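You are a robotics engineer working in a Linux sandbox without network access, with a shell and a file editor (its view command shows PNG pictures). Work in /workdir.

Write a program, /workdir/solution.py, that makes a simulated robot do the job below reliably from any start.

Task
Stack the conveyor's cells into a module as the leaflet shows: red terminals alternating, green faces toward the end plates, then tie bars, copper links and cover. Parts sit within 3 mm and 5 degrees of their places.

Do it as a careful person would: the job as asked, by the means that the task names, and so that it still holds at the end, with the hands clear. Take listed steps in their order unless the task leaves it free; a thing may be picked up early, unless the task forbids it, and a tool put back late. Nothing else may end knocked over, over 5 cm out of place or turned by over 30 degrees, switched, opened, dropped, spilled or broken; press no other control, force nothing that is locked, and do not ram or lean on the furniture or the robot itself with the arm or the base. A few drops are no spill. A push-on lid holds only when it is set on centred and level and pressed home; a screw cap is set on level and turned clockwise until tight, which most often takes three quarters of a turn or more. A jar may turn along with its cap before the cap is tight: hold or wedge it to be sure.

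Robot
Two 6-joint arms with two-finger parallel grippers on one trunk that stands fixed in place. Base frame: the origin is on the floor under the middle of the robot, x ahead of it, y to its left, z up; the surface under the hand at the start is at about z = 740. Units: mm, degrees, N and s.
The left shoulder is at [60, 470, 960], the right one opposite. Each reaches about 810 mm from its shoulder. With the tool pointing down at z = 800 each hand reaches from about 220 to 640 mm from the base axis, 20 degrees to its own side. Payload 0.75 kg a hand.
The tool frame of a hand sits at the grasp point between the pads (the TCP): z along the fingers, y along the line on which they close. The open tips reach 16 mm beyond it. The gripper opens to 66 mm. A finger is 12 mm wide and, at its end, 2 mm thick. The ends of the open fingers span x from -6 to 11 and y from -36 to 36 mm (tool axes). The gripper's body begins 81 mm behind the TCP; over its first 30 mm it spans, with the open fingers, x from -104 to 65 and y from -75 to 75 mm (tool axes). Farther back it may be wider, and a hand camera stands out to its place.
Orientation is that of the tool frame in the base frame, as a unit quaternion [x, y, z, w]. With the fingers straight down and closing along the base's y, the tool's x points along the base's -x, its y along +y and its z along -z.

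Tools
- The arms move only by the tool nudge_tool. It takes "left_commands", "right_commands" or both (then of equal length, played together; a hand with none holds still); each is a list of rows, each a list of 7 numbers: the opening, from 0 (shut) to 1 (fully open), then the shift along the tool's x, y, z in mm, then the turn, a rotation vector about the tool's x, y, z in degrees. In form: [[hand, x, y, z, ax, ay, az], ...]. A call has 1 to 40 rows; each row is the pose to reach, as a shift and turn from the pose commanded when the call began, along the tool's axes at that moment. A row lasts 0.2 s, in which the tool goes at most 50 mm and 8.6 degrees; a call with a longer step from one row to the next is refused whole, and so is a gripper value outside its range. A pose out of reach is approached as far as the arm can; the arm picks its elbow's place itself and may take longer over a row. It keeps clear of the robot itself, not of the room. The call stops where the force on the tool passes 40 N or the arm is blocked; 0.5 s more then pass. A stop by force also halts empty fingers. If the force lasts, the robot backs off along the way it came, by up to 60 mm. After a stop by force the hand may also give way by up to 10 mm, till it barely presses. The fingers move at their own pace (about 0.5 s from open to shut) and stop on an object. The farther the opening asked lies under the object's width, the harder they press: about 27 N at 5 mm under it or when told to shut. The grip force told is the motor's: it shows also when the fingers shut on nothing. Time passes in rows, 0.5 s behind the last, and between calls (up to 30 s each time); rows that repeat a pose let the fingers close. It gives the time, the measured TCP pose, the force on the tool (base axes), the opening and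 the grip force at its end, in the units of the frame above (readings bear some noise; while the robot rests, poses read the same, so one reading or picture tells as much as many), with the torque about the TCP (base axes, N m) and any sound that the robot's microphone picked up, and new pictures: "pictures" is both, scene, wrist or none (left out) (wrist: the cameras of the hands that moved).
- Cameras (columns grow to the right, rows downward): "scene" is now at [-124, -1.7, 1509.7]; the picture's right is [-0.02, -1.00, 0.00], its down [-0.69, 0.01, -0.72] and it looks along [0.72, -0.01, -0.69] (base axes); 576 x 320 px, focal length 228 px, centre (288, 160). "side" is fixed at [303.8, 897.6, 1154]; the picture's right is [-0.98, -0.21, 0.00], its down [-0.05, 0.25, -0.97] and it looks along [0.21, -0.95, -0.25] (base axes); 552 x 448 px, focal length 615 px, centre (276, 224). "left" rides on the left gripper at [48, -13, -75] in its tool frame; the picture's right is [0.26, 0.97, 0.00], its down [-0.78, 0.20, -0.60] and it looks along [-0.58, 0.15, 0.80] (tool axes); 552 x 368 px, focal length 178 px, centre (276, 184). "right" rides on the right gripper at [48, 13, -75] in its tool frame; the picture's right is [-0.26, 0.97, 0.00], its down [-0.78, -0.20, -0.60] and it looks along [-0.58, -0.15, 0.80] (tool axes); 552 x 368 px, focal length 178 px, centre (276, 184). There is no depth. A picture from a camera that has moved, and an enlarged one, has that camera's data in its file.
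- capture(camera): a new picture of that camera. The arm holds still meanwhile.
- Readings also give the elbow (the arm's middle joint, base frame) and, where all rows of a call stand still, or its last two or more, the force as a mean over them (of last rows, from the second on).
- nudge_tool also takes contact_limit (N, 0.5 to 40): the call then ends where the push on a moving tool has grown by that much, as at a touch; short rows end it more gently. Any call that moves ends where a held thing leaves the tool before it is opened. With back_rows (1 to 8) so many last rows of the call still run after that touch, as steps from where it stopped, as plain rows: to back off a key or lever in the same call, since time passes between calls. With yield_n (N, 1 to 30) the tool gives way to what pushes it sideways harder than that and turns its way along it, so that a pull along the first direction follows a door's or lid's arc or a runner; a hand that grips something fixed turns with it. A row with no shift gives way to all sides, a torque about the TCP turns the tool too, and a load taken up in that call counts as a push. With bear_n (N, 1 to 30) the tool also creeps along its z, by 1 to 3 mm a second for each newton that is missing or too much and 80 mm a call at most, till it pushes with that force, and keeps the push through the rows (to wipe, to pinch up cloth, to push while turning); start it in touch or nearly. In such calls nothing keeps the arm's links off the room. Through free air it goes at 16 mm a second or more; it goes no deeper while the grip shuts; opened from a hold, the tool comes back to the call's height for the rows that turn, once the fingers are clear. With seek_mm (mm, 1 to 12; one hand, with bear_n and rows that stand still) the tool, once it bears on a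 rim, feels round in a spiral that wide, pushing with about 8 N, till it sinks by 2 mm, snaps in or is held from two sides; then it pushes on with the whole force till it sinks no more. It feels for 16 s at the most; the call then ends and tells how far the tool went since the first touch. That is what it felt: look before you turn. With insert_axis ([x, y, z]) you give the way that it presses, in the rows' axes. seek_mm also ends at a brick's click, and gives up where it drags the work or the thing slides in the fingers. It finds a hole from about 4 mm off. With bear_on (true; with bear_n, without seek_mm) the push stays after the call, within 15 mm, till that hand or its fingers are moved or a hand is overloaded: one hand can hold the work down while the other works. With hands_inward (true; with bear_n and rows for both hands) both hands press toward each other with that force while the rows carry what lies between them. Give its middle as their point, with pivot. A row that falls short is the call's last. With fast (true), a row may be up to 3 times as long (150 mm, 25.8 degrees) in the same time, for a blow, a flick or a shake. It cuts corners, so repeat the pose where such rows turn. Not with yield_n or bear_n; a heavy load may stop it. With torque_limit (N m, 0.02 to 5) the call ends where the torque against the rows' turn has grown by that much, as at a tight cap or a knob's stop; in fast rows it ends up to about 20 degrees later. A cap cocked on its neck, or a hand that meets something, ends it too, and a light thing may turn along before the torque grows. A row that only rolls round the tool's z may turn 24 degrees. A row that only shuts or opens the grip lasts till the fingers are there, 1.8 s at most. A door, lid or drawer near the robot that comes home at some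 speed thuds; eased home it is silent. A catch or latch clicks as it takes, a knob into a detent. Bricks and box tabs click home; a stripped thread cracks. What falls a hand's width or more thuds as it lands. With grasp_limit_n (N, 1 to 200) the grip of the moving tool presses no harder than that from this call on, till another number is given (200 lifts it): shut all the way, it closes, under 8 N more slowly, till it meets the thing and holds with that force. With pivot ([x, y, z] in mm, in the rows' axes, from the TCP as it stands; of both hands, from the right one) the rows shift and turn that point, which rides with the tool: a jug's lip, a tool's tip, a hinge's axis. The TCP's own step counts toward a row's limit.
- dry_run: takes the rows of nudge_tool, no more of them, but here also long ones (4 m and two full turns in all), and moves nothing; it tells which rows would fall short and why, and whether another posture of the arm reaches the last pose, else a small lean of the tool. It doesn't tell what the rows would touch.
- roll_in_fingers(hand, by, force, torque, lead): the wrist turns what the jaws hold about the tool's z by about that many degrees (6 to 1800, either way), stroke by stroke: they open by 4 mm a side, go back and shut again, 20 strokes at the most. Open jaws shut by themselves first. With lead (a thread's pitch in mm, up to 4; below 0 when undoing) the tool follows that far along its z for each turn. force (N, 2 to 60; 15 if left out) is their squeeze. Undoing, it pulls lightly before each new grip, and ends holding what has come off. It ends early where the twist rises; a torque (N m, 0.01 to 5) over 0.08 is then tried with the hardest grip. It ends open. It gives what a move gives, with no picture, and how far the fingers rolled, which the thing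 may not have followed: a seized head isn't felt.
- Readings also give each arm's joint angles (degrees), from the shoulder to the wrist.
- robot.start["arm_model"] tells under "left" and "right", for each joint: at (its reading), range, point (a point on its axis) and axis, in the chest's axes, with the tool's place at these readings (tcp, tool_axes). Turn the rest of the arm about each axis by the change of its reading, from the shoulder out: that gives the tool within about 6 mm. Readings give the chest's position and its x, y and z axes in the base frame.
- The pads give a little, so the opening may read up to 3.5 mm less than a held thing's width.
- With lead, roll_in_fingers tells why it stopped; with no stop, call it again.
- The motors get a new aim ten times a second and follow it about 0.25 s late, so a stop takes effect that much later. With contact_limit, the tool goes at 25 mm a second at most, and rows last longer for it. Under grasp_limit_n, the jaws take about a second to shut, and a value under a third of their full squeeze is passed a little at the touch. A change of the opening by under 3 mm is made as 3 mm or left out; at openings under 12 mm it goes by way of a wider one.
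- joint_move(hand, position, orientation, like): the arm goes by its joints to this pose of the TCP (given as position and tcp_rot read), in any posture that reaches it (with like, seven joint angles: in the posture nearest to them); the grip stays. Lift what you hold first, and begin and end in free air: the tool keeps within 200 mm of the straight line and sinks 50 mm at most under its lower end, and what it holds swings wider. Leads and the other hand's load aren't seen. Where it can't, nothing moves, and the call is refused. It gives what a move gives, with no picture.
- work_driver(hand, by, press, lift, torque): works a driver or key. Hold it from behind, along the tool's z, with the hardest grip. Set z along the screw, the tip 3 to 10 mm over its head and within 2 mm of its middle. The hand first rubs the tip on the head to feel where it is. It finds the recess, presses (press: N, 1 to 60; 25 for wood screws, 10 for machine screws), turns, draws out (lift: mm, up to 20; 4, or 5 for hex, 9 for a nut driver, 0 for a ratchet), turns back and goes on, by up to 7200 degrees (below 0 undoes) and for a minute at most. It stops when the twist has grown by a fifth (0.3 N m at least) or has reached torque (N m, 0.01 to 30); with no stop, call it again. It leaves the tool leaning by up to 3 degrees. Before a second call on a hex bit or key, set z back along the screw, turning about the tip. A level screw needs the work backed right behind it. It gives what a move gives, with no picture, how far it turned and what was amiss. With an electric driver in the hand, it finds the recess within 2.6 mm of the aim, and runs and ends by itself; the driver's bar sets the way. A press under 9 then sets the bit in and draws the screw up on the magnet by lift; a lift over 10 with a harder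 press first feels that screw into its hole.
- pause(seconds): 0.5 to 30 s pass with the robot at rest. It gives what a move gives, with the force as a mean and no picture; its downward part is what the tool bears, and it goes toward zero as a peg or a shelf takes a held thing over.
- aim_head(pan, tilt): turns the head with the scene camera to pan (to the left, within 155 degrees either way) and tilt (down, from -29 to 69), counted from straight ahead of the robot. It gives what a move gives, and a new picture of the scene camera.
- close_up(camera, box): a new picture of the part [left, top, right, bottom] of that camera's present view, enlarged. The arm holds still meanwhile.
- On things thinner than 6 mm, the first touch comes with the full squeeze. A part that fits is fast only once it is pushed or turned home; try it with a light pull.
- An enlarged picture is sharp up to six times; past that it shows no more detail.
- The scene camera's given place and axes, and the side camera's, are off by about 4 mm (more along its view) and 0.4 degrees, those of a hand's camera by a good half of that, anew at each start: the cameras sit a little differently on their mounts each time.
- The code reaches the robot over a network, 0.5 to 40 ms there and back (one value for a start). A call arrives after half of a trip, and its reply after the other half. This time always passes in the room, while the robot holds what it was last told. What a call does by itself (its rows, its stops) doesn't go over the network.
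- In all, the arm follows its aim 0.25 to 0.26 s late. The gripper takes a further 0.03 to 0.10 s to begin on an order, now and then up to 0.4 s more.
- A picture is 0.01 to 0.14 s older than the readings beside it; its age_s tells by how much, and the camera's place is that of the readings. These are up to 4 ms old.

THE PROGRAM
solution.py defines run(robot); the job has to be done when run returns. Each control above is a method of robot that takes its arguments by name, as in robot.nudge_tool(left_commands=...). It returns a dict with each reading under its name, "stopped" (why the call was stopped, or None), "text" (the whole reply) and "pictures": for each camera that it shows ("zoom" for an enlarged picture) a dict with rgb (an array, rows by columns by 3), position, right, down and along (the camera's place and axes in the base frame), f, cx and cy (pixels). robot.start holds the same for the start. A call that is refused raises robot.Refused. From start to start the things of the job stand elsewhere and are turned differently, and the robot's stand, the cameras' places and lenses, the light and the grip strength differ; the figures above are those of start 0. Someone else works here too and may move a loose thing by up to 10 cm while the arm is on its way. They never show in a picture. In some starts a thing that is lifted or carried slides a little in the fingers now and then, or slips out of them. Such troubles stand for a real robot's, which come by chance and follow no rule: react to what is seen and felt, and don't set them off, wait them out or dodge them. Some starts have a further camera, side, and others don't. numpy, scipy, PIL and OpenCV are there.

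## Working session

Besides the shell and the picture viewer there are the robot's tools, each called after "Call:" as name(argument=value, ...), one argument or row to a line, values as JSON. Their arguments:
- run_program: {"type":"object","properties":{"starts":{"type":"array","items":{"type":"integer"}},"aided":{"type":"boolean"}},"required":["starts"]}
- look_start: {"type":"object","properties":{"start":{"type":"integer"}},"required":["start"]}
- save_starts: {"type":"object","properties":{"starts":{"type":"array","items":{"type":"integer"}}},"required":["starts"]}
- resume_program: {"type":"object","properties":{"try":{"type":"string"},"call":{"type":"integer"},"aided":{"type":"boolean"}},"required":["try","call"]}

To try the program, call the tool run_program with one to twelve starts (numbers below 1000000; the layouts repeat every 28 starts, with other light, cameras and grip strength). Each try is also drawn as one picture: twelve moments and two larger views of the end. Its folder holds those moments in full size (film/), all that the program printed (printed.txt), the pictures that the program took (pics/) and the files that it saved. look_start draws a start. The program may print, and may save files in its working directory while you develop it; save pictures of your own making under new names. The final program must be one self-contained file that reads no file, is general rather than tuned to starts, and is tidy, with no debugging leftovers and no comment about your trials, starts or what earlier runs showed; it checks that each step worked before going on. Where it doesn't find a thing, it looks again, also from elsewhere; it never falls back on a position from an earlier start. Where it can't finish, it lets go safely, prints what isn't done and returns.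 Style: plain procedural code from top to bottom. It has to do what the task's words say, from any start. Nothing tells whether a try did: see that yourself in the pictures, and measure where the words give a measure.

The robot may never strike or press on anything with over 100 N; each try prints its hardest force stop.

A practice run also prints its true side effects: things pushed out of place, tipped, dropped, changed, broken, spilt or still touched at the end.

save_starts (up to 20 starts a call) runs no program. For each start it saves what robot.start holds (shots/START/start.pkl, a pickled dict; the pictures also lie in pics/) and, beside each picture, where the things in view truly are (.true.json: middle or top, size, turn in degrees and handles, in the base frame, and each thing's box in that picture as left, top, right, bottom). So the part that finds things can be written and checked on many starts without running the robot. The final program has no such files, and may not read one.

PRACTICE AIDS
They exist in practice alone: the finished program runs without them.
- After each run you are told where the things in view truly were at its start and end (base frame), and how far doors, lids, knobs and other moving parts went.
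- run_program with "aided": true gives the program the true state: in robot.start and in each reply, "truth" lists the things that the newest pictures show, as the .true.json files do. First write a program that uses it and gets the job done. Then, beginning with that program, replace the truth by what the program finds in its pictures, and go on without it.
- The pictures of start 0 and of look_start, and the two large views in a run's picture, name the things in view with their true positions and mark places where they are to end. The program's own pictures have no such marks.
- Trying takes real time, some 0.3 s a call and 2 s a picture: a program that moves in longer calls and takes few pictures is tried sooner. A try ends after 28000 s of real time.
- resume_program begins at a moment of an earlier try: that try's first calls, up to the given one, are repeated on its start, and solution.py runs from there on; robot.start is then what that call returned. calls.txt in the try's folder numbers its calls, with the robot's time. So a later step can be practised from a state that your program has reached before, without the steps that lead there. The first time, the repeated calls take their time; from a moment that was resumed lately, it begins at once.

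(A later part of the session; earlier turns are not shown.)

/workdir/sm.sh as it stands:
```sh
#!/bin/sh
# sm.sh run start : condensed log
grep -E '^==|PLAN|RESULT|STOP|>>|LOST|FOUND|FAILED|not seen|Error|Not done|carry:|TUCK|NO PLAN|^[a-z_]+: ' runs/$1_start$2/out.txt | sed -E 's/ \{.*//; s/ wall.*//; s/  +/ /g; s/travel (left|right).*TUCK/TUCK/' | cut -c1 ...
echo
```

Call:
run_program(
  starts=[112,114,115,117,118,119,121,127,129,132,134,136],
)

```text
start 112: the program ran to its end; ended at 1645 s after 1081 calls; force stops 0; side effects: none; picture: runs/039_start112/film.png
truly, at the start (base frame, mm): green-faced short cell middle [333.0, 117.0, 842.0], turned -180.0 degrees; short cell middle [405.0, 117.0, 842.0], turned -180.0 degrees; short cell middle [477.0, 117.0, 842.0], turned -180.0 degrees; short cell middle [549.0, 117.0, 842.0], turned -180.0 degrees; short cell middle [333.0, 283.0, 842.0], turned -180.0 degrees; short cell middle [405.0, 283.0, 842.0], turned -180.0 degrees; short cell middle [549.0, 283.0, 842.0], turned -180.0 degrees; green-faced short cell middle [477.0, 283.0, 842.0], turned -180.0 degrees; eared end plate middle [663.0, -214.0, 802.0], turned -12.0 degrees; tie bar middle [412.0, -541.0, 745.0], turned -89.0 degrees; eared end plate middle [608.0, -101.0, 802.0], turned 0.0 degrees; tie bar middle [464.0, -539.0, 745.0], turned -84.0 degrees; copper link middle [282.0, -592.0, 745.0], turned 112.0 degrees; copper link middle [360.0, -454.0, 745.0], turned -114.0 degrees; copper link middle [286.0, -519.0, 745.0], turned 72.0 degrees; copper link middle [308.0, -714.0, 745.0], turned -10.0 degrees
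truly, at the end (base frame, mm): green-faced short cell middle [453.0, -284.0, 816.0], turned -90.0 degrees; short cell middle [452.0, -258.0, 816.0], turned 90.0 degrees; short cell middle [453.0, -231.0, 816.0], turned -90.0 degrees; short cell middle [453.0, -151.0, 816.0], turned 90.0 degrees; short cell middle [453.0, -204.0, 816.0], turned 90.0 degrees; short cell middle [452.0, -177.0, 816.0], turned -90.0 degrees; short cell middle [453.0, -124.0, 816.0], turned -90.0 degrees; green-faced short cell middle [453.0, -96.0, 816.0], turned 90.0 degrees; eared end plate middle [453.0, -73.0, 826.0], turned -90.0 degrees; tie bar middle [480.0, -190.0, 861.0], turned -90.0 degrees; eared end plate middle [454.0, -307.0, 826.0], turned -90.0 degrees; tie bar middle [428.0, -190.0, 861.0], turned -90.0 degrees; copper link middle [397.0, -190.0, 864.0], turned 91.0 degrees; copper link middle [509.0, -217.0, 864.0], turned -91.0 degrees; copper link middle [509.0, -271.0, 864.0], turned 90.0 degrees; copper link middle [397.0, -245.0, 864.0], turned -89.0 degrees

start 114: the program ran to its end; ended at 1559 s after 1095 calls; force stops 0; side effects: none; picture: runs/039_start114/film.png
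truly, at the start (base frame, mm): green-faced short cell middle [333.0, 17.0, 842.0], turned -180.0 degrees; short cell middle [405.0, 17.0, 842.0], turned -180.0 degrees; short cell middle [477.0, 17.0, 842.0], turned -180.0 degrees; short cell middle [549.0, 17.0, 842.0], turned -180.0 degrees; short cell middle [333.0, 183.0, 842.0], turned -180.0 degrees; short cell middle [405.0, 183.0, 842.0], turned -180.0 degrees; short cell middle [549.0, 183.0, 842.0], turned -180.0 degrees; green-faced short cell middle [477.0, 183.0, 842.0], turned -180.0 degrees; eared end plate middle [598.0, -389.0, 802.0], turned 0.0 degrees; tie bar middle [407.0, -607.0, 745.0], turned -93.0 degrees; eared end plate middle [656.0, -202.0, 802.0], turned -22.0 degrees; tie bar middle [464.0, -617.0, 745.0], turned -88.0 degrees; copper link middle [288.0, -340.0, 745.0], turned -76.0 degrees; copper link middle [362.0, -591.0, 745.0], turned -97.0 degrees; copper link middle [290.0, -795.0, 745.0], turned 111.0 degrees; copper link middle [311.0, -553.0, 745.0], turned 80.0 degrees
truly, at the end (base frame, mm): green-faced short cell middle [454.0, -385.0, 816.0], turned -90.0 degrees; short cell middle [453.0, -331.0, 816.0], turned -90.0 degrees; short cell middle [453.0, -277.0, 816.0], turned -90.0 degrees; short cell middle [453.0, -223.0, 816.0], turned -90.0 degrees; short cell middle [453.0, -358.0, 816.0], turned 90.0 degrees; short cell middle [453.0, -304.0, 816.0], turned 90.0 degrees; short cell middle [452.0, -250.0, 816.0], turned 90.0 degrees; green-faced short cell middle [453.0, -197.0, 816.0], turned 90.0 degrees; eared end plate middle [453.0, -173.0, 826.0], turned -90.0 degrees; tie bar middle [479.0, -290.0, 861.0], turned -91.0 degrees; eared end plate middle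 [452.0, -407.0, 826.0], turned -90.0 degrees; tie bar middle [428.0, -289.0, 861.0], turned -90.0 degrees; copper link middle [508.0, -210.0, 864.0], turned 91.0 degrees; copper link middle [509.0, -371.0, 864.0], turned -88.0 degrees; copper link middle [397.0, -344.0, 864.0], turned 90.0 degrees; copper link middle [509.0, -264.0, 864.0], turned 90.0 degrees

start 115: the program ran to its end; ended at 2052 s after 1355 calls; force stops 0; side effects: none; picture: runs/039_start115/film.png
truly, at the start (base frame, mm): green-faced short cell middle [333.0, 67.0, 842.0], turned -180.0 degrees; short cell middle [405.0, 67.0, 842.0], turned -180.0 degrees; short cell middle [477.0, 67.0, 842.0], turned -180.0 degrees; short cell middle [549.0, 67.0, 842.0], turned -180.0 degrees; short cell middle [333.0, 233.0, 842.0], turned -180.0 degrees; short cell middle [405.0, 233.0, 842.0], turned -180.0 degrees; short cell middle [549.0, 233.0, 842.0], turned -180.0 degrees; green-faced short cell middle [477.0, 233.0, 842.0], turned -180.0 degrees; eared end plate middle [610.0, -333.0, 802.0], turned 2.0 degrees; tie bar middle [400.0, -555.0, 745.0], turned -90.0 degrees; eared end plate middle [672.0, -174.0, 802.0], turned 12.0 degrees; tie bar middle [458.0, -549.0, 745.0], turned -87.0 degrees; copper link middle [290.0, -400.0, 745.0], turned -9.0 degrees; copper link middle [372.0, -741.0, 745.0], turned 119.0 degrees; copper link middle [347.0, -540.0, 745.0], turned 73.0 degrees; copper link middle [294.0, -700.0, 745.0], turned -56.0 degrees
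truly, at the end (base frame, mm): green-faced short cell middle [453.0, -334.0, 816.0], turned -90.0 degrees; short cell middle [454.0, -281.0, 816.0], turned -90.0 degrees; short cell middle [454.0, -226.0, 816.0], turned -91.0 degrees; short cell middle [452.0, -173.0, 816.0], turned -90.0 degrees; short cell middle [453.0, -308.0, 816.0], turned 90.0 degrees; short cell middle [453.0, -253.0, 816.0], turned 89.0 degrees; short cell middle [454.0, -199.0, 816.0], turned 90.0 degrees; green-faced short cell middle [453.0, -146.0, 816.0], turned 90.0 degrees; eared end plate middle [454.0, -357.0, 826.0], turned 90.0 degrees; tie bar middle [479.0, -240.0, 861.0], turned -90.0 degrees; eared end plate middle [454.0, -123.0, 826.0], turned -90.0 degrees; tie bar middle [427.0, -240.0, 861.0], turned -90.0 degrees; copper link middle [510.0, -267.0, 864.0], turned -86.0 degrees; copper link middle [510.0, -213.0, 864.0], turned 88.0 degrees; copper link middle [510.0, -321.0, 864.0], turned 91.0 degrees; copper link middle [398.0, -295.0, 864.0], turned -91.0 degrees

start 117: the program ran to its end; ended at 2225 s after 1213 calls; force stops 0; side effects: none; picture: runs/039_start117/film.png
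truly, at the start (base frame, mm): green-faced short cell middle [333.0, 67.0, 842.0], turned -180.0 degrees; short cell middle [405.0, 67.0, 842.0], turned -180.0 degrees; short cell middle [477.0, 67.0, 842.0], turned -180.0 degrees; short cell middle [549.0, 67.0, 842.0], turned -180.0 degrees; short cell middle [333.0, 233.0, 842.0], turned -180.0 degrees; short cell middle [405.0, 233.0, 842.0], turned -180.0 degrees; short cell middle [549.0, 233.0, 842.0], turned -180.0 degrees; green-faced short cell middle [477.0, 233.0, 842.0], turned -180.0 degrees; eared end plate middle [661.0, -292.0, 802.0], turned -11.0 degrees; tie bar middle [389.0, -544.0, 745.0], turned -92.0 degrees; eared end plate middle [598.0, -120.0, 802.0], turned -2.0 degrees; tie bar middle [430.0, -647.0, 745.0], turned -91.0 degrees; copper link middle [582.0, -260.0, 745.0], turned 63.0 degrees; copper link middle [444.0, -451.0, 745.0], turned -113.0 degrees; copper link middle [316.0, -761.0, 745.0], turned -42.0 degrees; copper link middle [302.0, -521.0, 745.0], turned -81.0 degrees
truly, at the end (base frame, mm): green-faced short cell middle [333.0, 67.0, 842.0], turned -180.0 degrees; short cell middle [405.0, 67.0, 842.0], turned -180.0 degrees; short cell middle [477.0, 67.0, 842.0], turned -180.0 degrees; short cell middle [549.0, 67.0, 842.0], turned -180.0 degrees; short cell middle [333.0, 233.0, 842.0], turned -180.0 degrees; short cell middle [405.0, 233.0, 842.0], turned -180.0 degrees; short cell middle [549.0, 233.0, 842.0], turned -180.0 degrees; green-faced short cell middle [477.0, 233.0, 842.0], turned -180.0 degrees; eared end plate middle [464.0, -429.0, 768.0], turned 78.0 degrees; tie bar middle [389.0, -544.0, 745.0], turned -92.0 degrees; eared end plate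 middle [434.0, -217.0, 826.0], turned -180.0 degrees; tie bar middle [430.0, -647.0, 745.0], turned -91.0 degrees; copper link middle [580.0, -263.0, 745.0], turned 62.0 degrees; copper link middle [452.0, -461.0, 745.0], turned -138.0 degrees; copper link middle [316.0, -761.0, 745.0], turned -42.0 degrees; copper link middle [302.0, -521.0, 745.0], turned -81.0 degrees

start 118: the program ran to its end; ended at 1491 s after 1006 calls; force stops 0; side effects: none; picture: runs/039_start118/film.png
truly, at the start (base frame, mm): green-faced short cell middle [333.0, 217.0, 842.0], turned -180.0 degrees; short cell middle [405.0, 217.0, 842.0], turned -180.0 degrees; short cell middle [477.0, 217.0, 842.0], turned -180.0 degrees; short cell middle [549.0, 217.0, 842.0], turned -180.0 degrees; short cell middle [333.0, 383.0, 842.0], turned -180.0 degrees; short cell middle [405.0, 383.0, 842.0], turned -180.0 degrees; short cell middle [549.0, 383.0, 842.0], turned -180.0 degrees; green-faced short cell middle [477.0, 383.0, 842.0], turned -180.0 degrees; eared end plate middle [667.0, -129.0, 802.0], turned 0.0 degrees; tie bar middle [399.0, -389.0, 745.0], turned -86.0 degrees; eared end plate middle [601.0, -30.0, 802.0], turned 12.0 degrees; tie bar middle [448.0, -402.0, 745.0], turned -87.0 degrees; copper link middle [295.0, -239.0, 745.0], turned -73.0 degrees; copper link middle [305.0, -92.0, 745.0], turned 117.0 degrees; copper link middle [323.0, -411.0, 745.0], turned -76.0 degrees; copper link middle [282.0, -488.0, 745.0], turned -83.0 degrees
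truly, at the end (base frame, mm): green-faced short cell middle [453.0, -184.0, 816.0], turned -90.0 degrees; short cell middle [453.0, -158.0, 816.0], turned 90.0 degrees; short cell middle [453.0, -131.0, 816.0], turned -90.0 degrees; short cell middle [453.0, -104.0, 816.0], turned 90.0 degrees; short cell middle [454.0, -77.0, 816.0], turned -90.0 degrees; short cell middle [453.0, -51.0, 816.0], turned 90.0 degrees; short cell middle [453.0, -24.0, 816.0], turned -90.0 degrees; green-faced short cell middle [453.0, 3.0, 816.0], turned 90.0 degrees; eared end plate middle [452.0, -207.0, 826.0], turned 90.0 degrees; tie bar middle [479.0, -91.0, 861.0], turned 90.0 degrees; eared end plate middle [454.0, 27.0, 826.0], turned -90.0 degrees; tie bar middle [427.0, -91.0, 861.0], turned -90.0 degrees; copper link middle [510.0, -64.0, 864.0], turned -89.0 degrees; copper link middle [509.0, -10.0, 864.0], turned 89.0 degrees; copper link middle [509.0, -117.0, 864.0], turned -88.0 degrees; copper link middle [510.0, -171.0, 864.0], turned -89.0 degrees

start 119: the program ran to its end; ended at 1399 s after 739 calls; force stops 1, the hardest at 49 N; side effects: pm cell on the floor; picture: runs/039_start119/film.png
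truly, at the start (base frame, mm): green-faced short cell middle [333.0, 217.0, 842.0], turned -180.0 degrees; short cell middle [405.0, 217.0, 842.0], turned -180.0 degrees; short cell middle [477.0, 217.0, 842.0], turned -180.0 degrees; short cell middle [549.0, 217.0, 842.0], turned -180.0 degrees; short cell middle [333.0, 383.0, 842.0], turned -180.0 degrees; short cell middle [405.0, 383.0, 842.0], turned -180.0 degrees; short cell middle [549.0, 383.0, 842.0], turned -180.0 degrees; green-faced short cell middle [477.0, 383.0, 842.0], turned -180.0 degrees; eared end plate middle [613.0, -184.0, 802.0], turned -6.0 degrees; tie bar middle [358.0, -398.0, 745.0], turned -90.0 degrees; eared end plate middle [611.0, 41.0, 802.0], turned 27.0 degrees; tie bar middle [402.0, -446.0, 745.0], turned -90.0 degrees; copper link middle [266.0, -337.0, 745.0], turned 92.0 degrees; copper link middle [294.0, -123.0, 745.0], turned -114.0 degrees; copper link middle [297.0, -231.0, 745.0], turned 95.0 degrees; copper link middle [320.0, -513.0, 745.0], turned 90.0 degrees
truly, at the end (base frame, mm): green-faced short cell middle [454.0, -183.0, 816.0], turned -90.0 degrees; short cell middle [452.0, -157.0, 816.0], turned 90.0 degrees; short cell middle [453.0, -130.0, 816.0], turned -90.0 degrees; short cell middle [453.0, -104.0, 816.0], turned 90.0 degrees; short cell middle [87.0, 606.0, 13.0], turned 23.0 degrees; short cell middle [453.0, -77.0, 816.0], turned -90.0 degrees; short cell middle [453.0, -49.0, 816.0], turned 90.0 degrees; green-faced short cell middle [477.0, 383.0, 842.0], turned -180.0 degrees; eared end plate middle [613.0, -184.0, 802.0], turned -6.0 degrees; tie bar middle [358.0, -398.0, 745.0], turned -90.0 degrees; eared end plate middle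 [452.0, -207.0, 826.0], turned -90.0 degrees; tie bar middle [402.0, -446.0, 745.0], turned -90.0 degrees; copper link middle [266.0, -337.0, 745.0], turned 92.0 degrees; copper link middle [294.0, -123.0, 745.0], turned -114.0 degrees; copper link middle [297.0, -231.0, 745.0], turned 95.0 degrees; copper link middle [320.0, -513.0, 745.0], turned 90.0 degrees

start 121: the program ran to its end; ended at 1846 s after 1261 calls; force stops 1, the hardest at 40 N; side effects: none; picture: runs/039_start121/film.png
truly, at the start (base frame, mm): green-faced short cell middle [333.0, 117.0, 842.0], turned -180.0 degrees; short cell middle [405.0, 117.0, 842.0], turned -180.0 degrees; short cell middle [477.0, 117.0, 842.0], turned -180.0 degrees; short cell middle [549.0, 117.0, 842.0], turned -180.0 degrees; short cell middle [333.0, 283.0, 842.0], turned -180.0 degrees; short cell middle [405.0, 283.0, 842.0], turned -180.0 degrees; short cell middle [549.0, 283.0, 842.0], turned -180.0 degrees; green-faced short cell middle [477.0, 283.0, 842.0], turned -180.0 degrees; eared end plate middle [651.0, -258.0, 802.0], turned 2.0 degrees; tie bar middle [411.0, -484.0, 745.0], turned -89.0 degrees; eared end plate middle [618.0, -31.0, 802.0], turned 0.0 degrees; tie bar middle [456.0, -519.0, 745.0], turned -89.0 degrees; copper link middle [295.0, -377.0, 745.0], turned 20.0 degrees; copper link middle [286.0, -307.0, 745.0], turned -89.0 degrees; copper link middle [307.0, -692.0, 745.0], turned 88.0 degrees; copper link middle [289.0, -551.0, 745.0], turned -98.0 degrees
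truly, at the end (base frame, mm): green-faced short cell middle [452.0, -284.0, 816.0], turned -90.0 degrees; short cell middle [453.0, -258.0, 816.0], turned 90.0 degrees; short cell middle [453.0, -231.0, 816.0], turned -90.0 degrees; short cell middle [453.0, -204.0, 816.0], turned 90.0 degrees; short cell middle [452.0, -177.0, 816.0], turned -90.0 degrees; short cell middle [453.0, -150.0, 816.0], turned 90.0 degrees; short cell middle [453.0, -123.0, 816.0], turned -90.0 degrees; green-faced short cell middle [452.0, -97.0, 816.0], turned 90.0 degrees; eared end plate middle [454.0, -307.0, 826.0], turned 90.0 degrees; tie bar middle [478.0, -191.0, 861.0], turned -90.0 degrees; eared end plate middle [452.0, -73.0, 826.0], turned -90.0 degrees; tie bar middle [427.0, -190.0, 861.0], turned -90.0 degrees; copper link middle [509.0, -217.0, 864.0], turned 90.0 degrees; copper link middle [508.0, -163.0, 864.0], turned 89.0 degrees; copper link middle [397.0, -244.0, 864.0], turned 90.0 degrees; copper link middle [397.0, -138.0, 864.0], turned -90.0 degrees

start 127: the program ran to its end; ended at 1635 s after 1112 calls; force stops 0; side effects: none; picture: runs/039_start127/film.png
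truly, at the start (base frame, mm): green-faced short cell middle [333.0, 167.0, 842.0], turned -180.0 degrees; short cell middle [405.0, 167.0, 842.0], turned -180.0 degrees; short cell middle [477.0, 167.0, 842.0], turned -180.0 degrees; short cell middle [549.0, 167.0, 842.0], turned -180.0 degrees; short cell middle [333.0, 333.0, 842.0], turned -180.0 degrees; short cell middle [405.0, 333.0, 842.0], turned -180.0 degrees; short cell middle [549.0, 333.0, 842.0], turned -180.0 degrees; green-faced short cell middle [477.0, 333.0, 842.0], turned -180.0 degrees; eared end plate middle [644.0, -226.0, 802.0], turned -24.0 degrees; tie bar middle [394.0, -452.0, 745.0], turned -89.0 degrees; eared end plate middle [636.0, -20.0, 802.0], turned -16.0 degrees; tie bar middle [480.0, -454.0, 745.0], turned -85.0 degrees; copper link middle [302.0, -278.0, 745.0], turned -98.0 degrees; copper link middle [358.0, -541.0, 745.0], turned 90.0 degrees; copper link middle [356.0, -626.0, 745.0], turned 115.0 degrees; copper link middle [417.0, -644.0, 745.0], turned 173.0 degrees
truly, at the end (base frame, mm): green-faced short cell middle [454.0, -233.0, 816.0], turned -90.0 degrees; short cell middle [452.0, -206.0, 816.0], turned 90.0 degrees; short cell middle [454.0, -179.0, 816.0], turned -90.0 degrees; short cell middle [452.0, -153.0, 816.0], turned 90.0 degrees; short cell middle [452.0, -126.0, 816.0], turned -90.0 degrees; short cell middle [453.0, -100.0, 816.0], turned 90.0 degrees; short cell middle [452.0, -73.0, 816.0], turned -90.0 degrees; green-faced short cell middle [453.0, -47.0, 816.0], turned 90.0 degrees; eared end plate middle [452.0, -23.0, 826.0], turned -90.0 degrees; tie bar middle [479.0, -140.0, 861.0], turned -90.0 degrees; eared end plate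 middle [454.0, -257.0, 826.0], turned 90.0 degrees; tie bar middle [428.0, -139.0, 861.0], turned -90.0 degrees; copper link middle [509.0, -113.0, 864.0], turned -91.0 degrees; copper link middle [397.0, -87.0, 864.0], turned 91.0 degrees; copper link middle [397.0, -140.0, 864.0], turned 90.0 degrees; copper link middle [398.0, -193.0, 864.0], turned 87.0 degrees

start 129: the program ran to its end; ended at 1566 s after 1076 calls; force stops 0; side effects: none; picture: runs/039_start129/film.png
truly, at the start (base frame, mm): green-faced short cell middle [333.0, 167.0, 842.0], turned -180.0 degrees; short cell middle [405.0, 167.0, 842.0], turned -180.0 degrees; short cell middle [477.0, 167.0, 842.0], turned -180.0 degrees; short cell middle [549.0, 167.0, 842.0], turned -180.0 degrees; short cell middle [333.0, 333.0, 842.0], turned -180.0 degrees; short cell middle [405.0, 333.0, 842.0], turned -180.0 degrees; short cell middle [549.0, 333.0, 842.0], turned -180.0 degrees; green-faced short cell middle [477.0, 333.0, 842.0], turned -180.0 degrees; eared end plate middle [647.0, -233.0, 802.0], turned 2.0 degrees; tie bar middle [400.0, -465.0, 745.0], turned -91.0 degrees; eared end plate middle [620.0, -31.0, 802.0], turned 3.0 degrees; tie bar middle [467.0, -443.0, 745.0], turned -100.0 degrees; copper link middle [270.0, -400.0, 745.0], turned -88.0 degrees; copper link middle [302.0, -244.0, 745.0], turned 133.0 degrees; copper link middle [314.0, -574.0, 745.0], turned 135.0 degrees; copper link middle [308.0, -404.0, 745.0], turned -84.0 degrees
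truly, at the end (base frame, mm): green-faced short cell middle [454.0, -234.0, 816.0], turned -89.0 degrees; short cell middle [453.0, -207.0, 816.0], turned 91.0 degrees; short cell middle [453.0, -180.0, 816.0], turned -90.0 degrees; short cell middle [453.0, -153.0, 816.0], turned 91.0 degrees; short cell middle [452.0, -127.0, 816.0], turned -90.0 degrees; short cell middle [453.0, -100.0, 816.0], turned 90.0 degrees; short cell middle [452.0, -73.0, 816.0], turned -90.0 degrees; green-faced short cell middle [452.0, -46.0, 816.0], turned 90.0 degrees; eared end plate middle [453.0, -257.0, 826.0], turned -90.0 degrees; tie bar middle [480.0, -139.0, 861.0], turned -90.0 degrees; eared end plate middle [452.0, -23.0, 826.0], turned -90.0 degrees; tie bar middle [428.0, -139.0, 861.0], turned -90.0 degrees; copper link middle [510.0, -220.0, 864.0], turned -89.0 degrees; copper link middle [508.0, -60.0, 864.0], turned -92.0 degrees; copper link middle [397.0, -194.0, 864.0], turned 90.0 degrees; copper link middle [397.0, -87.0, 864.0], turned -87.0 degrees

start 132: the program ran to its end; ended at 1459 s after 999 calls; force stops 0; side effects: none; picture: runs/039_start132/film.png
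truly, at the start (base frame, mm): green-faced short cell middle [333.0, 67.0, 842.0], turned -180.0 degrees; short cell middle [405.0, 67.0, 842.0], turned -180.0 degrees; short cell middle [477.0, 67.0, 842.0], turned -180.0 degrees; short cell middle [549.0, 67.0, 842.0], turned -180.0 degrees; short cell middle [333.0, 233.0, 842.0], turned -180.0 degrees; short cell middle [405.0, 233.0, 842.0], turned -180.0 degrees; short cell middle [549.0, 233.0, 842.0], turned -180.0 degrees; green-faced short cell middle [477.0, 233.0, 842.0], turned -180.0 degrees; eared end plate middle [594.0, -326.0, 802.0], turned -8.0 degrees; tie bar middle [403.0, -546.0, 745.0], turned -94.0 degrees; eared end plate middle [678.0, -221.0, 802.0], turned 20.0 degrees; tie bar middle [459.0, -570.0, 745.0], turned -90.0 degrees; copper link middle [296.0, -422.0, 745.0], turned 52.0 degrees; copper link middle [659.0, -429.0, 745.0], turned -170.0 degrees; copper link middle [387.0, -752.0, 745.0], turned -109.0 degrees; copper link middle [327.0, -571.0, 745.0], turned 69.0 degrees
truly, at the end (base frame, mm): green-faced short cell middle [453.0, -333.0, 816.0], turned -90.0 degrees; short cell middle [454.0, -280.0, 816.0], turned -90.0 degrees; short cell middle [453.0, -227.0, 816.0], turned -90.0 degrees; short cell middle [453.0, -200.0, 816.0], turned 90.0 degrees; short cell middle [454.0, -307.0, 816.0], turned 90.0 degrees; short cell middle [453.0, -253.0, 816.0], turned 90.0 degrees; short cell middle [452.0, -172.0, 816.0], turned -91.0 degrees; green-faced short cell middle [405.0, 68.0, 842.0], turned 0.0 degrees; eared end plate middle [594.0, -326.0, 802.0], turned -8.0 degrees; tie bar middle [403.0, -546.0, 745.0], turned -94.0 degrees; eared end plate middle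 [453.0, -357.0, 826.0], turned -90.0 degrees; tie bar middle [459.0, -570.0, 745.0], turned -90.0 degrees; copper link middle [296.0, -422.0, 745.0], turned 52.0 degrees; copper link middle [659.0, -429.0, 745.0], turned -170.0 degrees; copper link middle [387.0, -752.0, 745.0], turned -109.0 degrees; copper link middle [327.0, -571.0, 745.0], turned 69.0 degrees

start 134: the program ran to its end; ended at 1975 s after 1377 calls; force stops 0; side effects: none; picture: runs/039_start134/film.png
truly, at the start (base frame, mm): green-faced short cell middle [383.0, 67.0, 842.0], turned -180.0 degrees; short cell middle [455.0, 67.0, 842.0], turned -180.0 degrees; short cell middle [527.0, 67.0, 842.0], turned -180.0 degrees; short cell middle [599.0, 67.0, 842.0], turned -180.0 degrees; short cell middle [382.0, 275.0, 842.0], turned 1.0 degrees; short cell middle [455.0, 233.0, 842.0], turned -180.0 degrees; short cell middle [599.0, 233.0, 842.0], turned -180.0 degrees; green-faced short cell middle [527.0, 233.0, 842.0], turned -180.0 degrees; eared end plate middle [645.0, -329.0, 802.0], turned -5.0 degrees; tie bar middle [457.0, -549.0, 745.0], turned -90.0 degrees; eared end plate middle [666.0, -142.0, 802.0], turned 18.0 degrees; tie bar middle [497.0, -593.0, 745.0], turned -86.0 degrees; copper link middle [411.0, -528.0, 745.0], turned 68.0 degrees; copper link middle [348.0, -331.0, 745.0], turned 51.0 degrees; copper link middle [344.0, -565.0, 745.0], turned -75.0 degrees; copper link middle [374.0, -631.0, 745.0], turned -136.0 degrees
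truly, at the end (base frame, mm): green-faced short cell middle [503.0, -334.0, 816.0], turned -90.0 degrees; short cell middle [503.0, -280.0, 816.0], turned -90.0 degrees; short cell middle [502.0, -227.0, 816.0], turned -90.0 degrees; short cell middle [503.0, -200.0, 816.0], turned 89.0 degrees; short cell middle [504.0, -307.0, 816.0], turned 90.0 degrees; short cell middle [502.0, -253.0, 816.0], turned 90.0 degrees; short cell middle [503.0, -173.0, 816.0], turned -91.0 degrees; green-faced short cell middle [503.0, -146.0, 816.0], turned 89.0 degrees; eared end plate middle [504.0, -123.0, 826.0], turned -90.0 degrees; tie bar middle [528.0, -241.0, 861.0], turned -90.0 degrees; eared end plate middle [503.0, -357.0, 826.0], turned 90.0 degrees; tie bar middle [478.0, -240.0, 861.0], turned -90.0 degrees; copper link middle [560.0, -321.0, 864.0], turned 89.0 degrees; copper link middle [560.0, -160.0, 864.0], turned 89.0 degrees; copper link middle [447.0, -185.0, 864.0], turned -91.0 degrees; copper link middle [447.0, -240.0, 864.0], turned -87.0 degrees

start 136: the program ran to its end; ended at 1594 s after 1048 calls; force stops 0; side effects: none; picture: runs/039_start136/film.png
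truly, at the start (base frame, mm): green-faced short cell middle [333.0, 167.0, 842.0], turned -180.0 degrees; short cell middle [405.0, 167.0, 842.0], turned -180.0 degrees; short cell middle [477.0, 167.0, 842.0], turned -180.0 degrees; short cell middle [549.0, 167.0, 842.0], turned -180.0 degrees; short cell middle [333.0, 333.0, 842.0], turned -180.0 degrees; short cell middle [405.0, 333.0, 842.0], turned -180.0 degrees; short cell middle [549.0, 333.0, 842.0], turned -180.0 degrees; green-faced short cell middle [477.0, 333.0, 842.0], turned -180.0 degrees; eared end plate middle [658.0, -207.0, 802.0], turned -10.0 degrees; tie bar middle [386.0, -442.0, 745.0], turned -87.0 degrees; eared end plate middle [650.0, -21.0, 802.0], turned -16.0 degrees; tie bar middle [470.0, -490.0, 745.0], turned -87.0 degrees; copper link middle [287.0, -150.0, 745.0], turned 21.0 degrees; copper link middle [308.0, -381.0, 745.0], turned -65.0 degrees; copper link middle [409.0, -650.0, 745.0], turned 48.0 degrees; copper link middle [344.0, -688.0, 745.0], turned -8.0 degrees
truly, at the end (base frame, mm): green-faced short cell middle [454.0, -234.0, 816.0], turned -90.0 degrees; short cell middle [452.0, -207.0, 816.0], turned 90.0 degrees; short cell middle [452.0, -180.0, 816.0], turned -90.0 degrees; short cell middle [453.0, -154.0, 816.0], turned 90.0 degrees; short cell middle [453.0, -127.0, 816.0], turned -90.0 degrees; short cell middle [453.0, -101.0, 816.0], turned 90.0 degrees; short cell middle [453.0, -74.0, 816.0], turned -90.0 degrees; green-faced short cell middle [453.0, -47.0, 816.0], turned 90.0 degrees; eared end plate middle [453.0, -23.0, 826.0], turned -90.0 degrees; tie bar middle [480.0, -140.0, 861.0], turned -90.0 degrees; eared end plate middle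 [454.0, -257.0, 826.0], turned 90.0 degrees; tie bar middle [427.0, -140.0, 861.0], turned -90.0 degrees; copper link middle [509.0, -61.0, 864.0], turned 90.0 degrees; copper link middle [509.0, -167.0, 864.0], turned -94.0 degrees; copper link middle [398.0, -140.0, 864.0], turned 91.0 degrees; copper link middle [396.0, -195.0, 864.0], turned -90.0 degrees
```

```bash
cd /workdir; for s in 117 119 132; do echo "#### $s"; ./sm.sh 039 $s 1500; done
```

```text
#### 117

start 0:
seen 9: {view_from: the viewpoint is out of reach} {view_from: the viewpoint is out of reach}
s0 38: r c11 L45x q40>11(21,-36,24); r c5 L8 q28>22;
    >> 62 nudge_tool stopped in row 6 (right hand): the held thing left the tool; the commanded pose is now the m
 {STOP [ 471.14 -321.31 933.96] [ 21.87 21.22 85.29 -3.2 79.39 -28.81] 0.0} {carry: the part has slipped out of the fingers} {FAILED} {LOST end plate [ 471.44 -322.08 817.17]} {FOUND end plate [ 471.33 -302.61 764.09] 0 [ -0.11 19.46 -53.08 0.79 0.13 -161.45]} r c5 L8 q26>22;
    >> 81 nudge_tool stopped in row 12 (right hand): the held thing left the tool; the commanded pose is now the 
 {STOP [ 462.5 -367.08 948.34] [13.93 17.03 88.88 1.95 80.96 9.72] 0.0} {carry: the part has slipped out of the fingers} {FAILED} {LOST end plate [ 461.95 -366.78 831. ]} {view_from: the viewpoint is out of reach} {view_from: the viewpoint is out of reach} {view_from: the viewpoint is out of reach} {view_from: the viewpoint is out of reach} {view_from: the viewpoint is out of reach} {view_from: the viewpoint is out of reach} {view_from: the viewpoint is out of reach} r c17 L0 q58>34(22,-336,0);
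    >> 167 nudge_tool stopped in row 6 (right hand): the held thing left the tool; the commanded pose is now the 
 {STOP [ 587.49 -261.66 779.54] [ 21.58 54.89 55.26 0.9 69.63 -39.65] 0.0} {carry: the part has slipped out of the fingers} {FAILED} {LOST copper link [ 587.64 -261.48 762.46]} {FOUND end plate [ 410.57 -412.17 769.13] 91 [-51.37 -45.39 -61.87 -60.31 81.09 -76.48]} {FOUND copper link [ 586.13 -264.24 739.96] 0 [ -1.51 -2.76 -22.5 -0.15 0.33 179.03]} r c18 L52a10 q49H>58(22,-456,0);
    >> 186 nudge_tool stopped in row 4 (right hand): the held thing left the tool; the commanded pose is now the 
 {STOP [ 612.5 -124.85 934.12] [ 20.58 48.57 50. 47.4 62.4 110.46] 0.0} {carry: the part has slipped out of the fingers} {FAILED} {LOST end plate [ 606.13 -122.07 819.01]} {FOUND end plate [ 605.68 -118.93 740.17] 0 [ -0.46 3.14 -78.84 6.86 5.5 179.68]} r c16 L37x q51H>55(-19,54,24); r c5 L8 q31>22; {carry: the end plate does not go in} {FAILED} r c5 L8 q30>22; {carry: the end plate does not go in} {FAILED} r c5 L15 q37>27; {carry: the end plate does not go in} {FAILED} r c5 L0 q24>18; {carry: the end plate does not go in} {FAILED} r c5 L15 q34>27; {carry: the end plate does not go in} {FAILED} r c6 L0 q27>18; {carry: the end plate does not go in} {FAILED} r c6 L23 q22>32; {carry: the end plate does not go in} {FAILED} r c6 L8 q28>13; {carry: the end plate does not go in} {FAILED} r c6 L8 q31>13; {carry: the end plate does not go in} {FAILED} r c7 L30 q41>38; {carry: the end plate does not go in} {FAILED} {build: no end plate could be put in its place} {Not done, as these parts are missing: end plate, cell, cell, cell, cell, cell, cell, cell, cell, end plate, ti}
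end 1213:

#### 119

start 0:
seen 9:
s0 44: l c29 L38a10 q53H>57H(21,17,24); r c7 L15 q41>20; R 0.92 [-0.79 0.14 -0.09];
s1 102:
p 102: l c12 D49L8 q12>44H(-139,77,0); r c9 D49L8 q41H>52Ht21/55; R 0.82 [1.03 1.51 0.04];
s2 179: l c12 D49L8 q21>44H(-139,77,0); r c9 D50L0 q44H>52Ht21/55; R 0.86 [-0.53 1.43 0.07];
s3 255: l c12 D49L8 q30>44H(-139,77,0); r c9 D49L8 q50H>53Ht21/54; R 0.85 [-0.07 -0.62 0.12];
s4 338: l c10 D48L15 q53H>60Ht21/40; R 0.85 [-0.54 1.52 0.42];
s5 388: l c9 D48L15 q1>53Ht21/54; { held not seen 0.28 26.9}
    >> 408 nudge_tool stopped in row 2 (left hand): the held thing left the tool; the commanded pose is now the m
 {STOP [308.69 215.98 897.27] [ 44.04 17.69 100.16 2.15 79.14 33.8 ] 0.0} {carry: the part has slipped out of the fingers} {FAILED} {LOST cell [305.73 225.99 838.85]} {view_from: the viewpoint is out of reach} {view_from: the viewpoint is out of reach} {FOUND cell [356.55 306.32 804.77] 90 [ 50.82 80.33 -34.08 56.57 -64.73 -56.83]} RISE l c9 h-84 slip 30;
    >> 442 nudge_tool stopped in row 38 (left hand): the force on the tool passed its limit at 49 N (the readings
 {STOP [253.67 217.09 907.48] [ 60.68 -8.12 132.45 -19.54 42.85 -98.04] 19.9} {carry: stopped in row 38 (left hand): the force on the tool passed its limit at 49 N (the readings are from af} {FAILED} RISE l c10 h-63 slip 45; {LOST cell [356.55 306.32 804.77]} {carry: the cell is no longer there} {FAILED}
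    >> 454 nudge_tool heard: thud
 {view_from: the viewpoint is out of reach} {view_from: the viewpoint is out of reach} {view_from: the viewpoint is out of reach} {view_from: the viewpoint is out of reach} {view_from: the viewpoint is out of reach} {view_from: the viewpoint is out of reach} {view_from: the viewpoint is out of reach} l c9 D48L15 q11>53Ht21/54; R 0.85 [-0.14 -0.05 0.12];
s6 598: l c8 D49L8 q35H>51Ht21/56; R 0.85 [0.57 0.29 0.33];
s7 663: {view_from: the viewpoint is out of reach} {view_from: the viewpoint is out of reach} {view_from: the viewpoint is out of reach} {view_from: the viewpoint is out of reach} {view_from: the viewpoint is out of reach} {view_from: the viewpoint is out of reach} {view_from: the viewpoint is out of reach} {build: no cell could be put in its place} {Not done, as these parts are missing: cell, cell, end plate, tie bar, tie bar, copper link, copper link, coppe}
end 739:

#### 132

start 0:
seen 9: {view_from: the viewpoint is out of reach} {view_from: the viewpoint is out of reach}
s0 38: {FOUND copper link [ 662.82 -431.44 740. ] 0 [ 6.03 -88.44 0. 0. 0. 9.88]} r c17 L30x q50H>53(41,-32,24); r c5 L8 q32>22; {carry: the end plate has slid in the fingers} {FAILED} r c5 L8 q28>22; R 0.92 [0.06 0.08 0.04];
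s1 105:
p 105: r c15 D39L23a5 q41H>45t21/70; R 0.84 [-0.28 1.38 0.16];
s2 155: l c14 D49L8 q11>26(-121,332,50); l c15 D38L30 q19>58H(-139,88,0); r c7 D49L8 q30>38t21/82; R 0.84 [0.66 1.6 0.17];
s3 235: r c15 D46L30 q49H>56Ht21/51; R 0.86 [ 0.81 -0.3 0.02];
s4 287: l c13 D49L8 q19>33(-121,332,50); r c9 D47L23 q49H>54Ht21/54; R 0.85 [ 0.28 0.47 -0.76];
s5 381: l c19 D48L15 q44H>53H(-49,307,50); l c14 D46L30 q30>55H(-121,307,50); r c9 D48L15 q48H>52Ht21/56; R 0.81 [ 0.29 0.59 -0.24];
s6 501: l c21 D12L30 q51H>56H(-139,88,0); r c7 D49L8 q30>51Ht21/57; R 0.83 [ 0.3 0.25 -0.15];
s7 581: l c19 D28L30 q37H>57H(-139,88,0); r c8 D49L8 q30>46Ht21/67; R 0.85 [-1.17 0.15 -0.74];
s8 672: l c16 D49L8 q29>37H(-121,307,50); {carry: the cell hangs too low} {FAILED} l c16 D49L8 q29>37H(-49,307,50); l c15 D47L23 q31>24(-121,307,50); l c16 D49L8 q29>37H(-49,307,50); l c15 D46L30 q30>22(-121,307,50); l c16 D49L8 q29>37H(-49,307,50); l c15 D46L30 q30>22(-121,307,50); l c16 D49L8 q29>37H(-49,307,50); l c15 D47L23 q31>24(-121,307,50); {carry: the cell hangs too low} {FAILED} l c16 D49L8 q29>37H(-49,307,50); l c15 D46L30 q30>22(-121,307,50); l c16 D49L8 q29>37H(-49,307,50); l c15 D46L30 q30>22(-121,307,50); l c16 D49L8 q29>37H(-49,307,50); l c15 D46L30 q30>22(-121,307,50); l c16 D49L8 q29>37H(-49,307,50); {build: no cell could be put in its place} {Not done, as these parts are missing: cell, end plate, tie bar, tie bar, copper link, copper link, copper link}
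end 999:
```

```bash
cd /workdir && for s in 112 114 115 118 121 127 129 134 136; do echo "#### $s"; grep -E "LOST|FAILED|STOP|NO PLAN|Not done|^[a-z_]+: |RESULT cover" runs/039_start$s/out.txt | cut -c1-130; done
```

```text
#### 112
view_from: the viewpoint is out of reach
carry: the cell has slid in the fingers
FAILED
carry: the cell has slid in the fingers
FAILED
  RESULT cover 0.91 [0.46 0.94 0.13]
#### 114
view_from: the viewpoint is out of reach
LOST cover [ 651.03 -634.66  740.  ]
carry: the cover is no longer there
FAILED
  RESULT cover 0.92 [ 0.39 -0.12 -0.2 ]
#### 115
view_from: the viewpoint is out of reach
view_from: the viewpoint is out of reach
carry: the cell has slid in the fingers
FAILED
carry: the cell has slid in the fingers
FAILED
STOP [508.97  18.36 926.36] [ 39.29  53.43  32.64  18.57  77.16 128.73] 0.0
carry: the part has slipped out of the fingers
FAILED
LOST cell [514.88  10.84 857.88]
LOST cell [512.01  15.39 816.67]
NO PLAN cell [525.01  14.75 813.37]
LOST cell [520.36  11.89 817.41]
carry: the cell has slid in the fingers
FAILED
carry: the cell stands otherwise than thought
FAILED
  RESULT cover 0.92 [0.46 0.66 0.1 ]
#### 118
LOST copper link [ 317.06 -575.19  740.  ]
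carry: the copper link is no longer there
FAILED
  RESULT cover 0.92 [ 0.06 -0.26 -0.6 ]
#### 121
view_from: the viewpoint is out of reach
STOP [ 439.33 -304.68  893.61] [24.87 24.24 89.25 -3.6  75.72 23.51] 7.6
carry: stopped in row 3 (right hand): the force on the tool passed its limit at 40 N (the readings are from after the stop); the c
FAILED
STOP [ 430.3  -236.92  911.11] [ 38.91  27.18  81.56 -16.46  80.77 -49.13] 0.0
carry: the part has slipped out of the fingers
FAILED
LOST end plate [ 430.64 -239.65  793.35]
carry: the end plate has slid in the fingers
FAILED
  RESULT cover 0.92 [0.72 0.94 0.21]
#### 127
LOST cover [ 657.33 -532.54  740.  ]
carry: the cover is no longer there
FAILED
  RESULT cover 0.93 [0.04 0.71 0.22]
#### 129
carry: the fingers have shut on nothing
FAILED
LOST copper link [ 308.99 -482.15  739.32]
  RESULT cover 0.92 [0.92 3.13 0.3 ]
  RESULT cover 0.86 [1.8  1.64 0.3 ]
#### 134
view_from: the viewpoint is out of reach
carry: the spot is taken
FAILED
carry: the cell hangs too low
FAILED
  RESULT cover 0.9 [ 0.8  -0.62 -0.46]
#### 136
STOP [ 590.98 -254.09  885.89] [ 14.92  42.67  60.44  21.72  68.85 110.19] 0.0
carry: the part has slipped out of the fingers
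FAILED
LOST end plate [ 593.43 -249.43  768.33]
STOP [316.64 -70.11 863.51] [ 53.66  28.17  88.38   8.34  60.68 129.99] 0.0
carry: the part has slipped out of the fingers
FAILED
LOST cell [314.98 -68.29 804.42]
  RESULT cover 0.92 [0.81 0.71 0.03]
```

View /workdir/runs/039_start119/film.png

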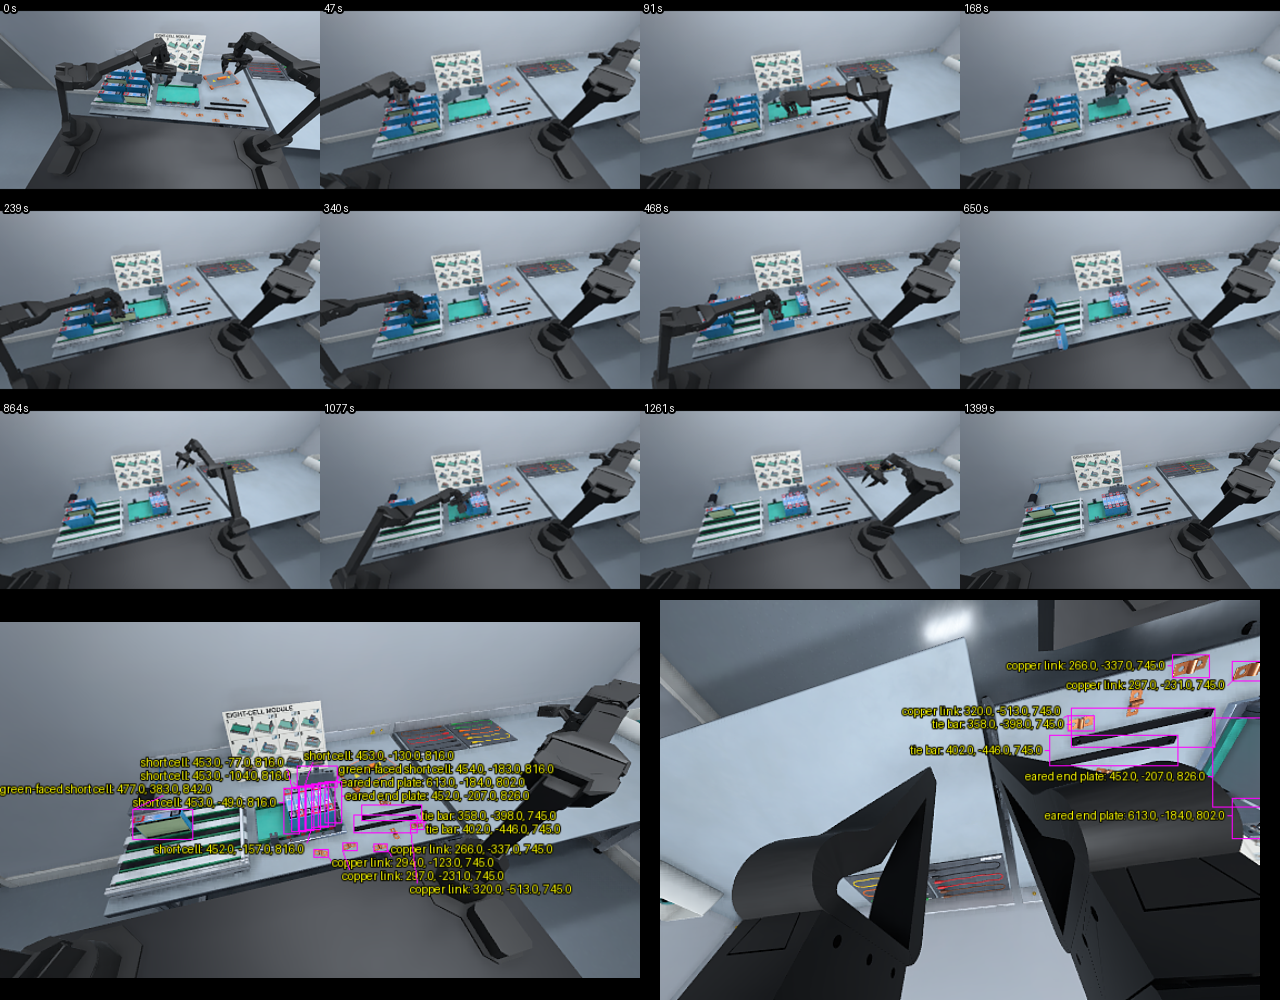

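```bash
cd /workdir && awk '/^== s5/{f=1} /^== s6/{f=0} f' runs/039_start119/out.txt | grep -v "view_from" | cut -c1-200 | head -70
```

```text
== s5 call 388 t 605 wall 1498 cpu 74 {'joint_move': 8, 'aim_head': 2, 'close_up': 196, 'nudge_tool': 1159}
PLAN l c9 D48L15 q1>53Ht21/54 cell [330.83 377.93 790.  ]
  travel left 33.0 [[51.0, 32.0, 69.0], [51.0, 32.0, 69.0], [-10.0, 129.0, 60.0], [-10.0, 129.0, 60.0]] 
  sight 0.91 [-1.18  0.35 -0.23  0.01 -0.12 -0.23]
  hunt 1 [-0.68 -0.42 -0.23 -0.16 -0.54  0.39]
  hunt 1 [-1.38 -0.14  0.16 -0.06 -0.94  0.45]
  gap 26.2 20.8 [ 0.15  1.13  0.12  1.19  0.06 -0.17]
  held 0.85 [-1.02  0.03  0.48  0.06 -0.59 -0.38] [0.45 0.27 0.13 0.18 0.28 0.1 ] 2 26.2
  routes [(53, 94), (22, 112), (22, 102), (23, 60), (22, 82), (22, 81)]
  travel left 23.0 [[-3.0, 133.0, 49.0], [-4.0, 132.0, 50.0], [47.0, 58.0, 48.0], [48.0, 58.0, 46.0]] 
  held 0.88 [-0.93  0.12  0.46  0.01 -0.51 -0.37] [0.44 0.29 0.13 0.2  0.28 0.11] 1 26.2
  watch 0.7 0.6 [319.59 338.97 821.54]
  held 0.79 [ 0.21 -0.12  0.1   0.11 -0.33 -0.48] [0.38 0.35 0.13 0.23 0.25 0.11] 1 26.2
  watch -1.2 -0.8 [302.7  299.77 823.82]
  held 0.82 [ 0.29 -0.13  0.11  0.11 -0.27 -0.46] [0.33 0.4  0.13 0.25 0.22 0.12] 1 26.2
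  watch 0.1 0.7 [296.82 282.22 825.41]
  held 0.84 [ 0.2  -0.18  0.13  0.14 -0.33 -0.45] [0.28 0.45 0.14 0.28 0.19 0.13] 1 26.2
  watch -0.3 0.3 [291.35 257.16 834.45]
  held not seen 0.28 26.9
  watch -2.6 -2.0 [296.76 238.63 836.88]
   >> 408 nudge_tool stopped in row 2 (left hand): the held thing left the tool; the commanded pose is now the measured one
STOP [308.69 215.98 897.27] [ 44.04  17.69 100.16   2.15  79.14  33.8 ] 0.0
carry: the part has slipped out of the fingers
FAILED
LOST cell [305.73 225.99 838.85]
  travel left 103.0 [[11.0, 89.0, 95.0], [11.0, 89.0, 95.0], [-10.0, 97.0, 91.0], [-10.0, 97.0, 91.0]] 
  trace 0.3 [0.47 0.18] [247. 236. 790.] 0 [306. 226. 790.] 0 [-0.]
  trace 0.3 [0.23 0.17] [276. 256. 740.] 0 [272. 234. 740.] 0 [-0.]
  trace 5 [ 0.31 -0.1 ] [300. 222. 796.] 6 [306. 226. 790.] 0 [-0.]
  trace 5 [0.38 0.08] [268. 232. 806.] 13 [272. 234. 798.] 0 [0.24]
  trace 5 [0.41 0.21] [263. 233. 793.] 4 [282. 233. 801.] 12 [0.3]
  trace 5 [ 0.34 -0.04] [261. 256. 820.] 31 [266. 244. 806.] 37 [0.28]
  trace 5 [ 0.28 -0.27] [315. 187. 812.] 79 [308. 200. 811.] 84 [0.15]
  trace 5 [ 0.34 -0.09] [303. 276. 810.] 79 [306. 280. 811.] 84 [0.19]
  travel left 97.0 [[-11.0, 98.0, 91.0], [-11.0, 98.0, 91.0], [-8.0, 118.0, 69.0], [-8.0, 118.0, 69.0]] 
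  trace 0.3 [0.39 0.04] [281. 216. 790.] 0 [306. 226. 790.] 0 [0.06]
  trace 0.3 [0.38 0.1 ] [284. 227. 790.] 0 [279. 225. 790.] 0 [0.12]
  trace 5 [0.39 0.07] [310. 225. 790.] 7 [306. 226. 790.] 0 [0.06]
  trace 5 [0.37 0.08] [271. 232. 803.] 3 [279. 225. 798.] 0 [0.14]
  trace 5 [ 0.32 -0.11] [272. 200. 807.] 35 [281. 217. 807.] 45 [0.25]
  trace 5 [0.38 0.11] [275. 240. 805.] 6 [281. 232. 802.] 18 [0.23]
  trace 5 [ 0.24 -0.19] [290. 177. 819.] 86 [286. 177. 811.] 90 [0.14]
  trace 5 [ 0.28 -0.11] [266. 283. 807.] 93 [274. 275. 811.] 86 [0.06]
  travel left 150.0 [[-8.0, 118.0, 69.0], [-8.0, 118.0, 69.0], [-10.0, 120.0, 69.0], [-10.0, 120.0, 69.0]] 
  trace 0.3 [ 0.49 -0.07] [338. 218. 790.] 0 [306. 226. 790.] 0 [0.06]
  trace 0.3 [0.25 0.38] [260. 199. 740.] 0 [262. 228. 740.] 0 [0.23]
  trace 5 [0.35 0.05] [307. 226. 799.] 13 [306. 226. 790.] 0 [0.06]
  trace 5 [0.27 0.25] [264. 231. 797.] 8 [262. 228. 798.] 0 [0.28]
  trace 5 [0.29 0.11] [246. 244. 791.] 56 [231. 235. 791.] 45 [0.29]
  trace 5 [0.34 0.3 ] [266. 259. 808.] 39 [270. 259. 806.] 38 [0.46]
  trace 5 [0.5  0.31] [235. 215. 814.] 87 [230. 206. 811.] 89 [0.49]
  trace 5 [0.45 0.52] [291. 258. 806.] 87 [305. 256. 811.] 90 [0.54]
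  travel left 104.0 [[-11.0, 120.0, 69.0], [-11.0, 120.0, 69.0], [21.0, 80.0, 78.0], [21.0, 80.0, 78.0]] 
  trace 0.3 [ 0.5  -0.12] [302. 228. 790.] 0 [306. 226. 790.] 0 [-0.12]
  trace 0.3 [0.25 0.  ] [277. 252. 790.] 0 [280. 249. 790.] 0 [-0.02]
  trace 5 [ 0.49 -0.14] [305. 224. 789.] 5 [306. 226. 790.] 0 [-0.12]
  trace 5 [0.22 0.  ] [277. 250. 797.] 2 [280. 249. 798.] 0 [0.01]
  trace 5 [ 0.23 -0.02] [274. 236. 806.] 43 [277. 237. 807.] 45 [0.02]
  trace 5 [ 0.36 -0.11] [302. 215. 800.] 37 [306. 225. 803.] 23 [0.]
  trace 5 [0.4 0. ] [294. 246. 905.] 92 [312. 254. 907.] 90 [0.03]
  trace 5 [ 0.21 -0.  ] [243. 256. 863.] 82 [258. 264. 863.] 84 [0.01]
  travel left 68.0 [[21.0, 79.0, 78.0], [21.0, 79.0, 78.0], [45.0, 38.0, 95.0], [45.0, 38.0, 95.0]] 
  trace 0.3 [0.07 0.  ] [306. 226. 790.] 0 [306. 226. 790.] 0 [0.]
  trace 0.3 [0.07 0.  ] [306. 226. 790.] 0 [306. 226. 790.] 0 [0.]
  trace 5 [0. 0.] [306. 226. 790.] 0 [306. 226. 790.] 0 [0.]
  trace 5 [0. 0.] [306. 226. 798.] 0 [306. 226. 798.] 0 [0.]
  trace 5 [0. 0.] [306. 226. 800.] 8 [306. 226. 800.] 8 [0.]
  trace 5 [0. 0.] [305. 222. 807.] 45 [305. 222. 807.] 45 [0.]
  trace 5 [0. 0.] [308. 237. 881.] 80 [308. 237. 881.] 80 [0.]
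  trace 5 [0. 0.] [303. 213. 823.] 90 [303. 213. 823.] 90 [0.]
```

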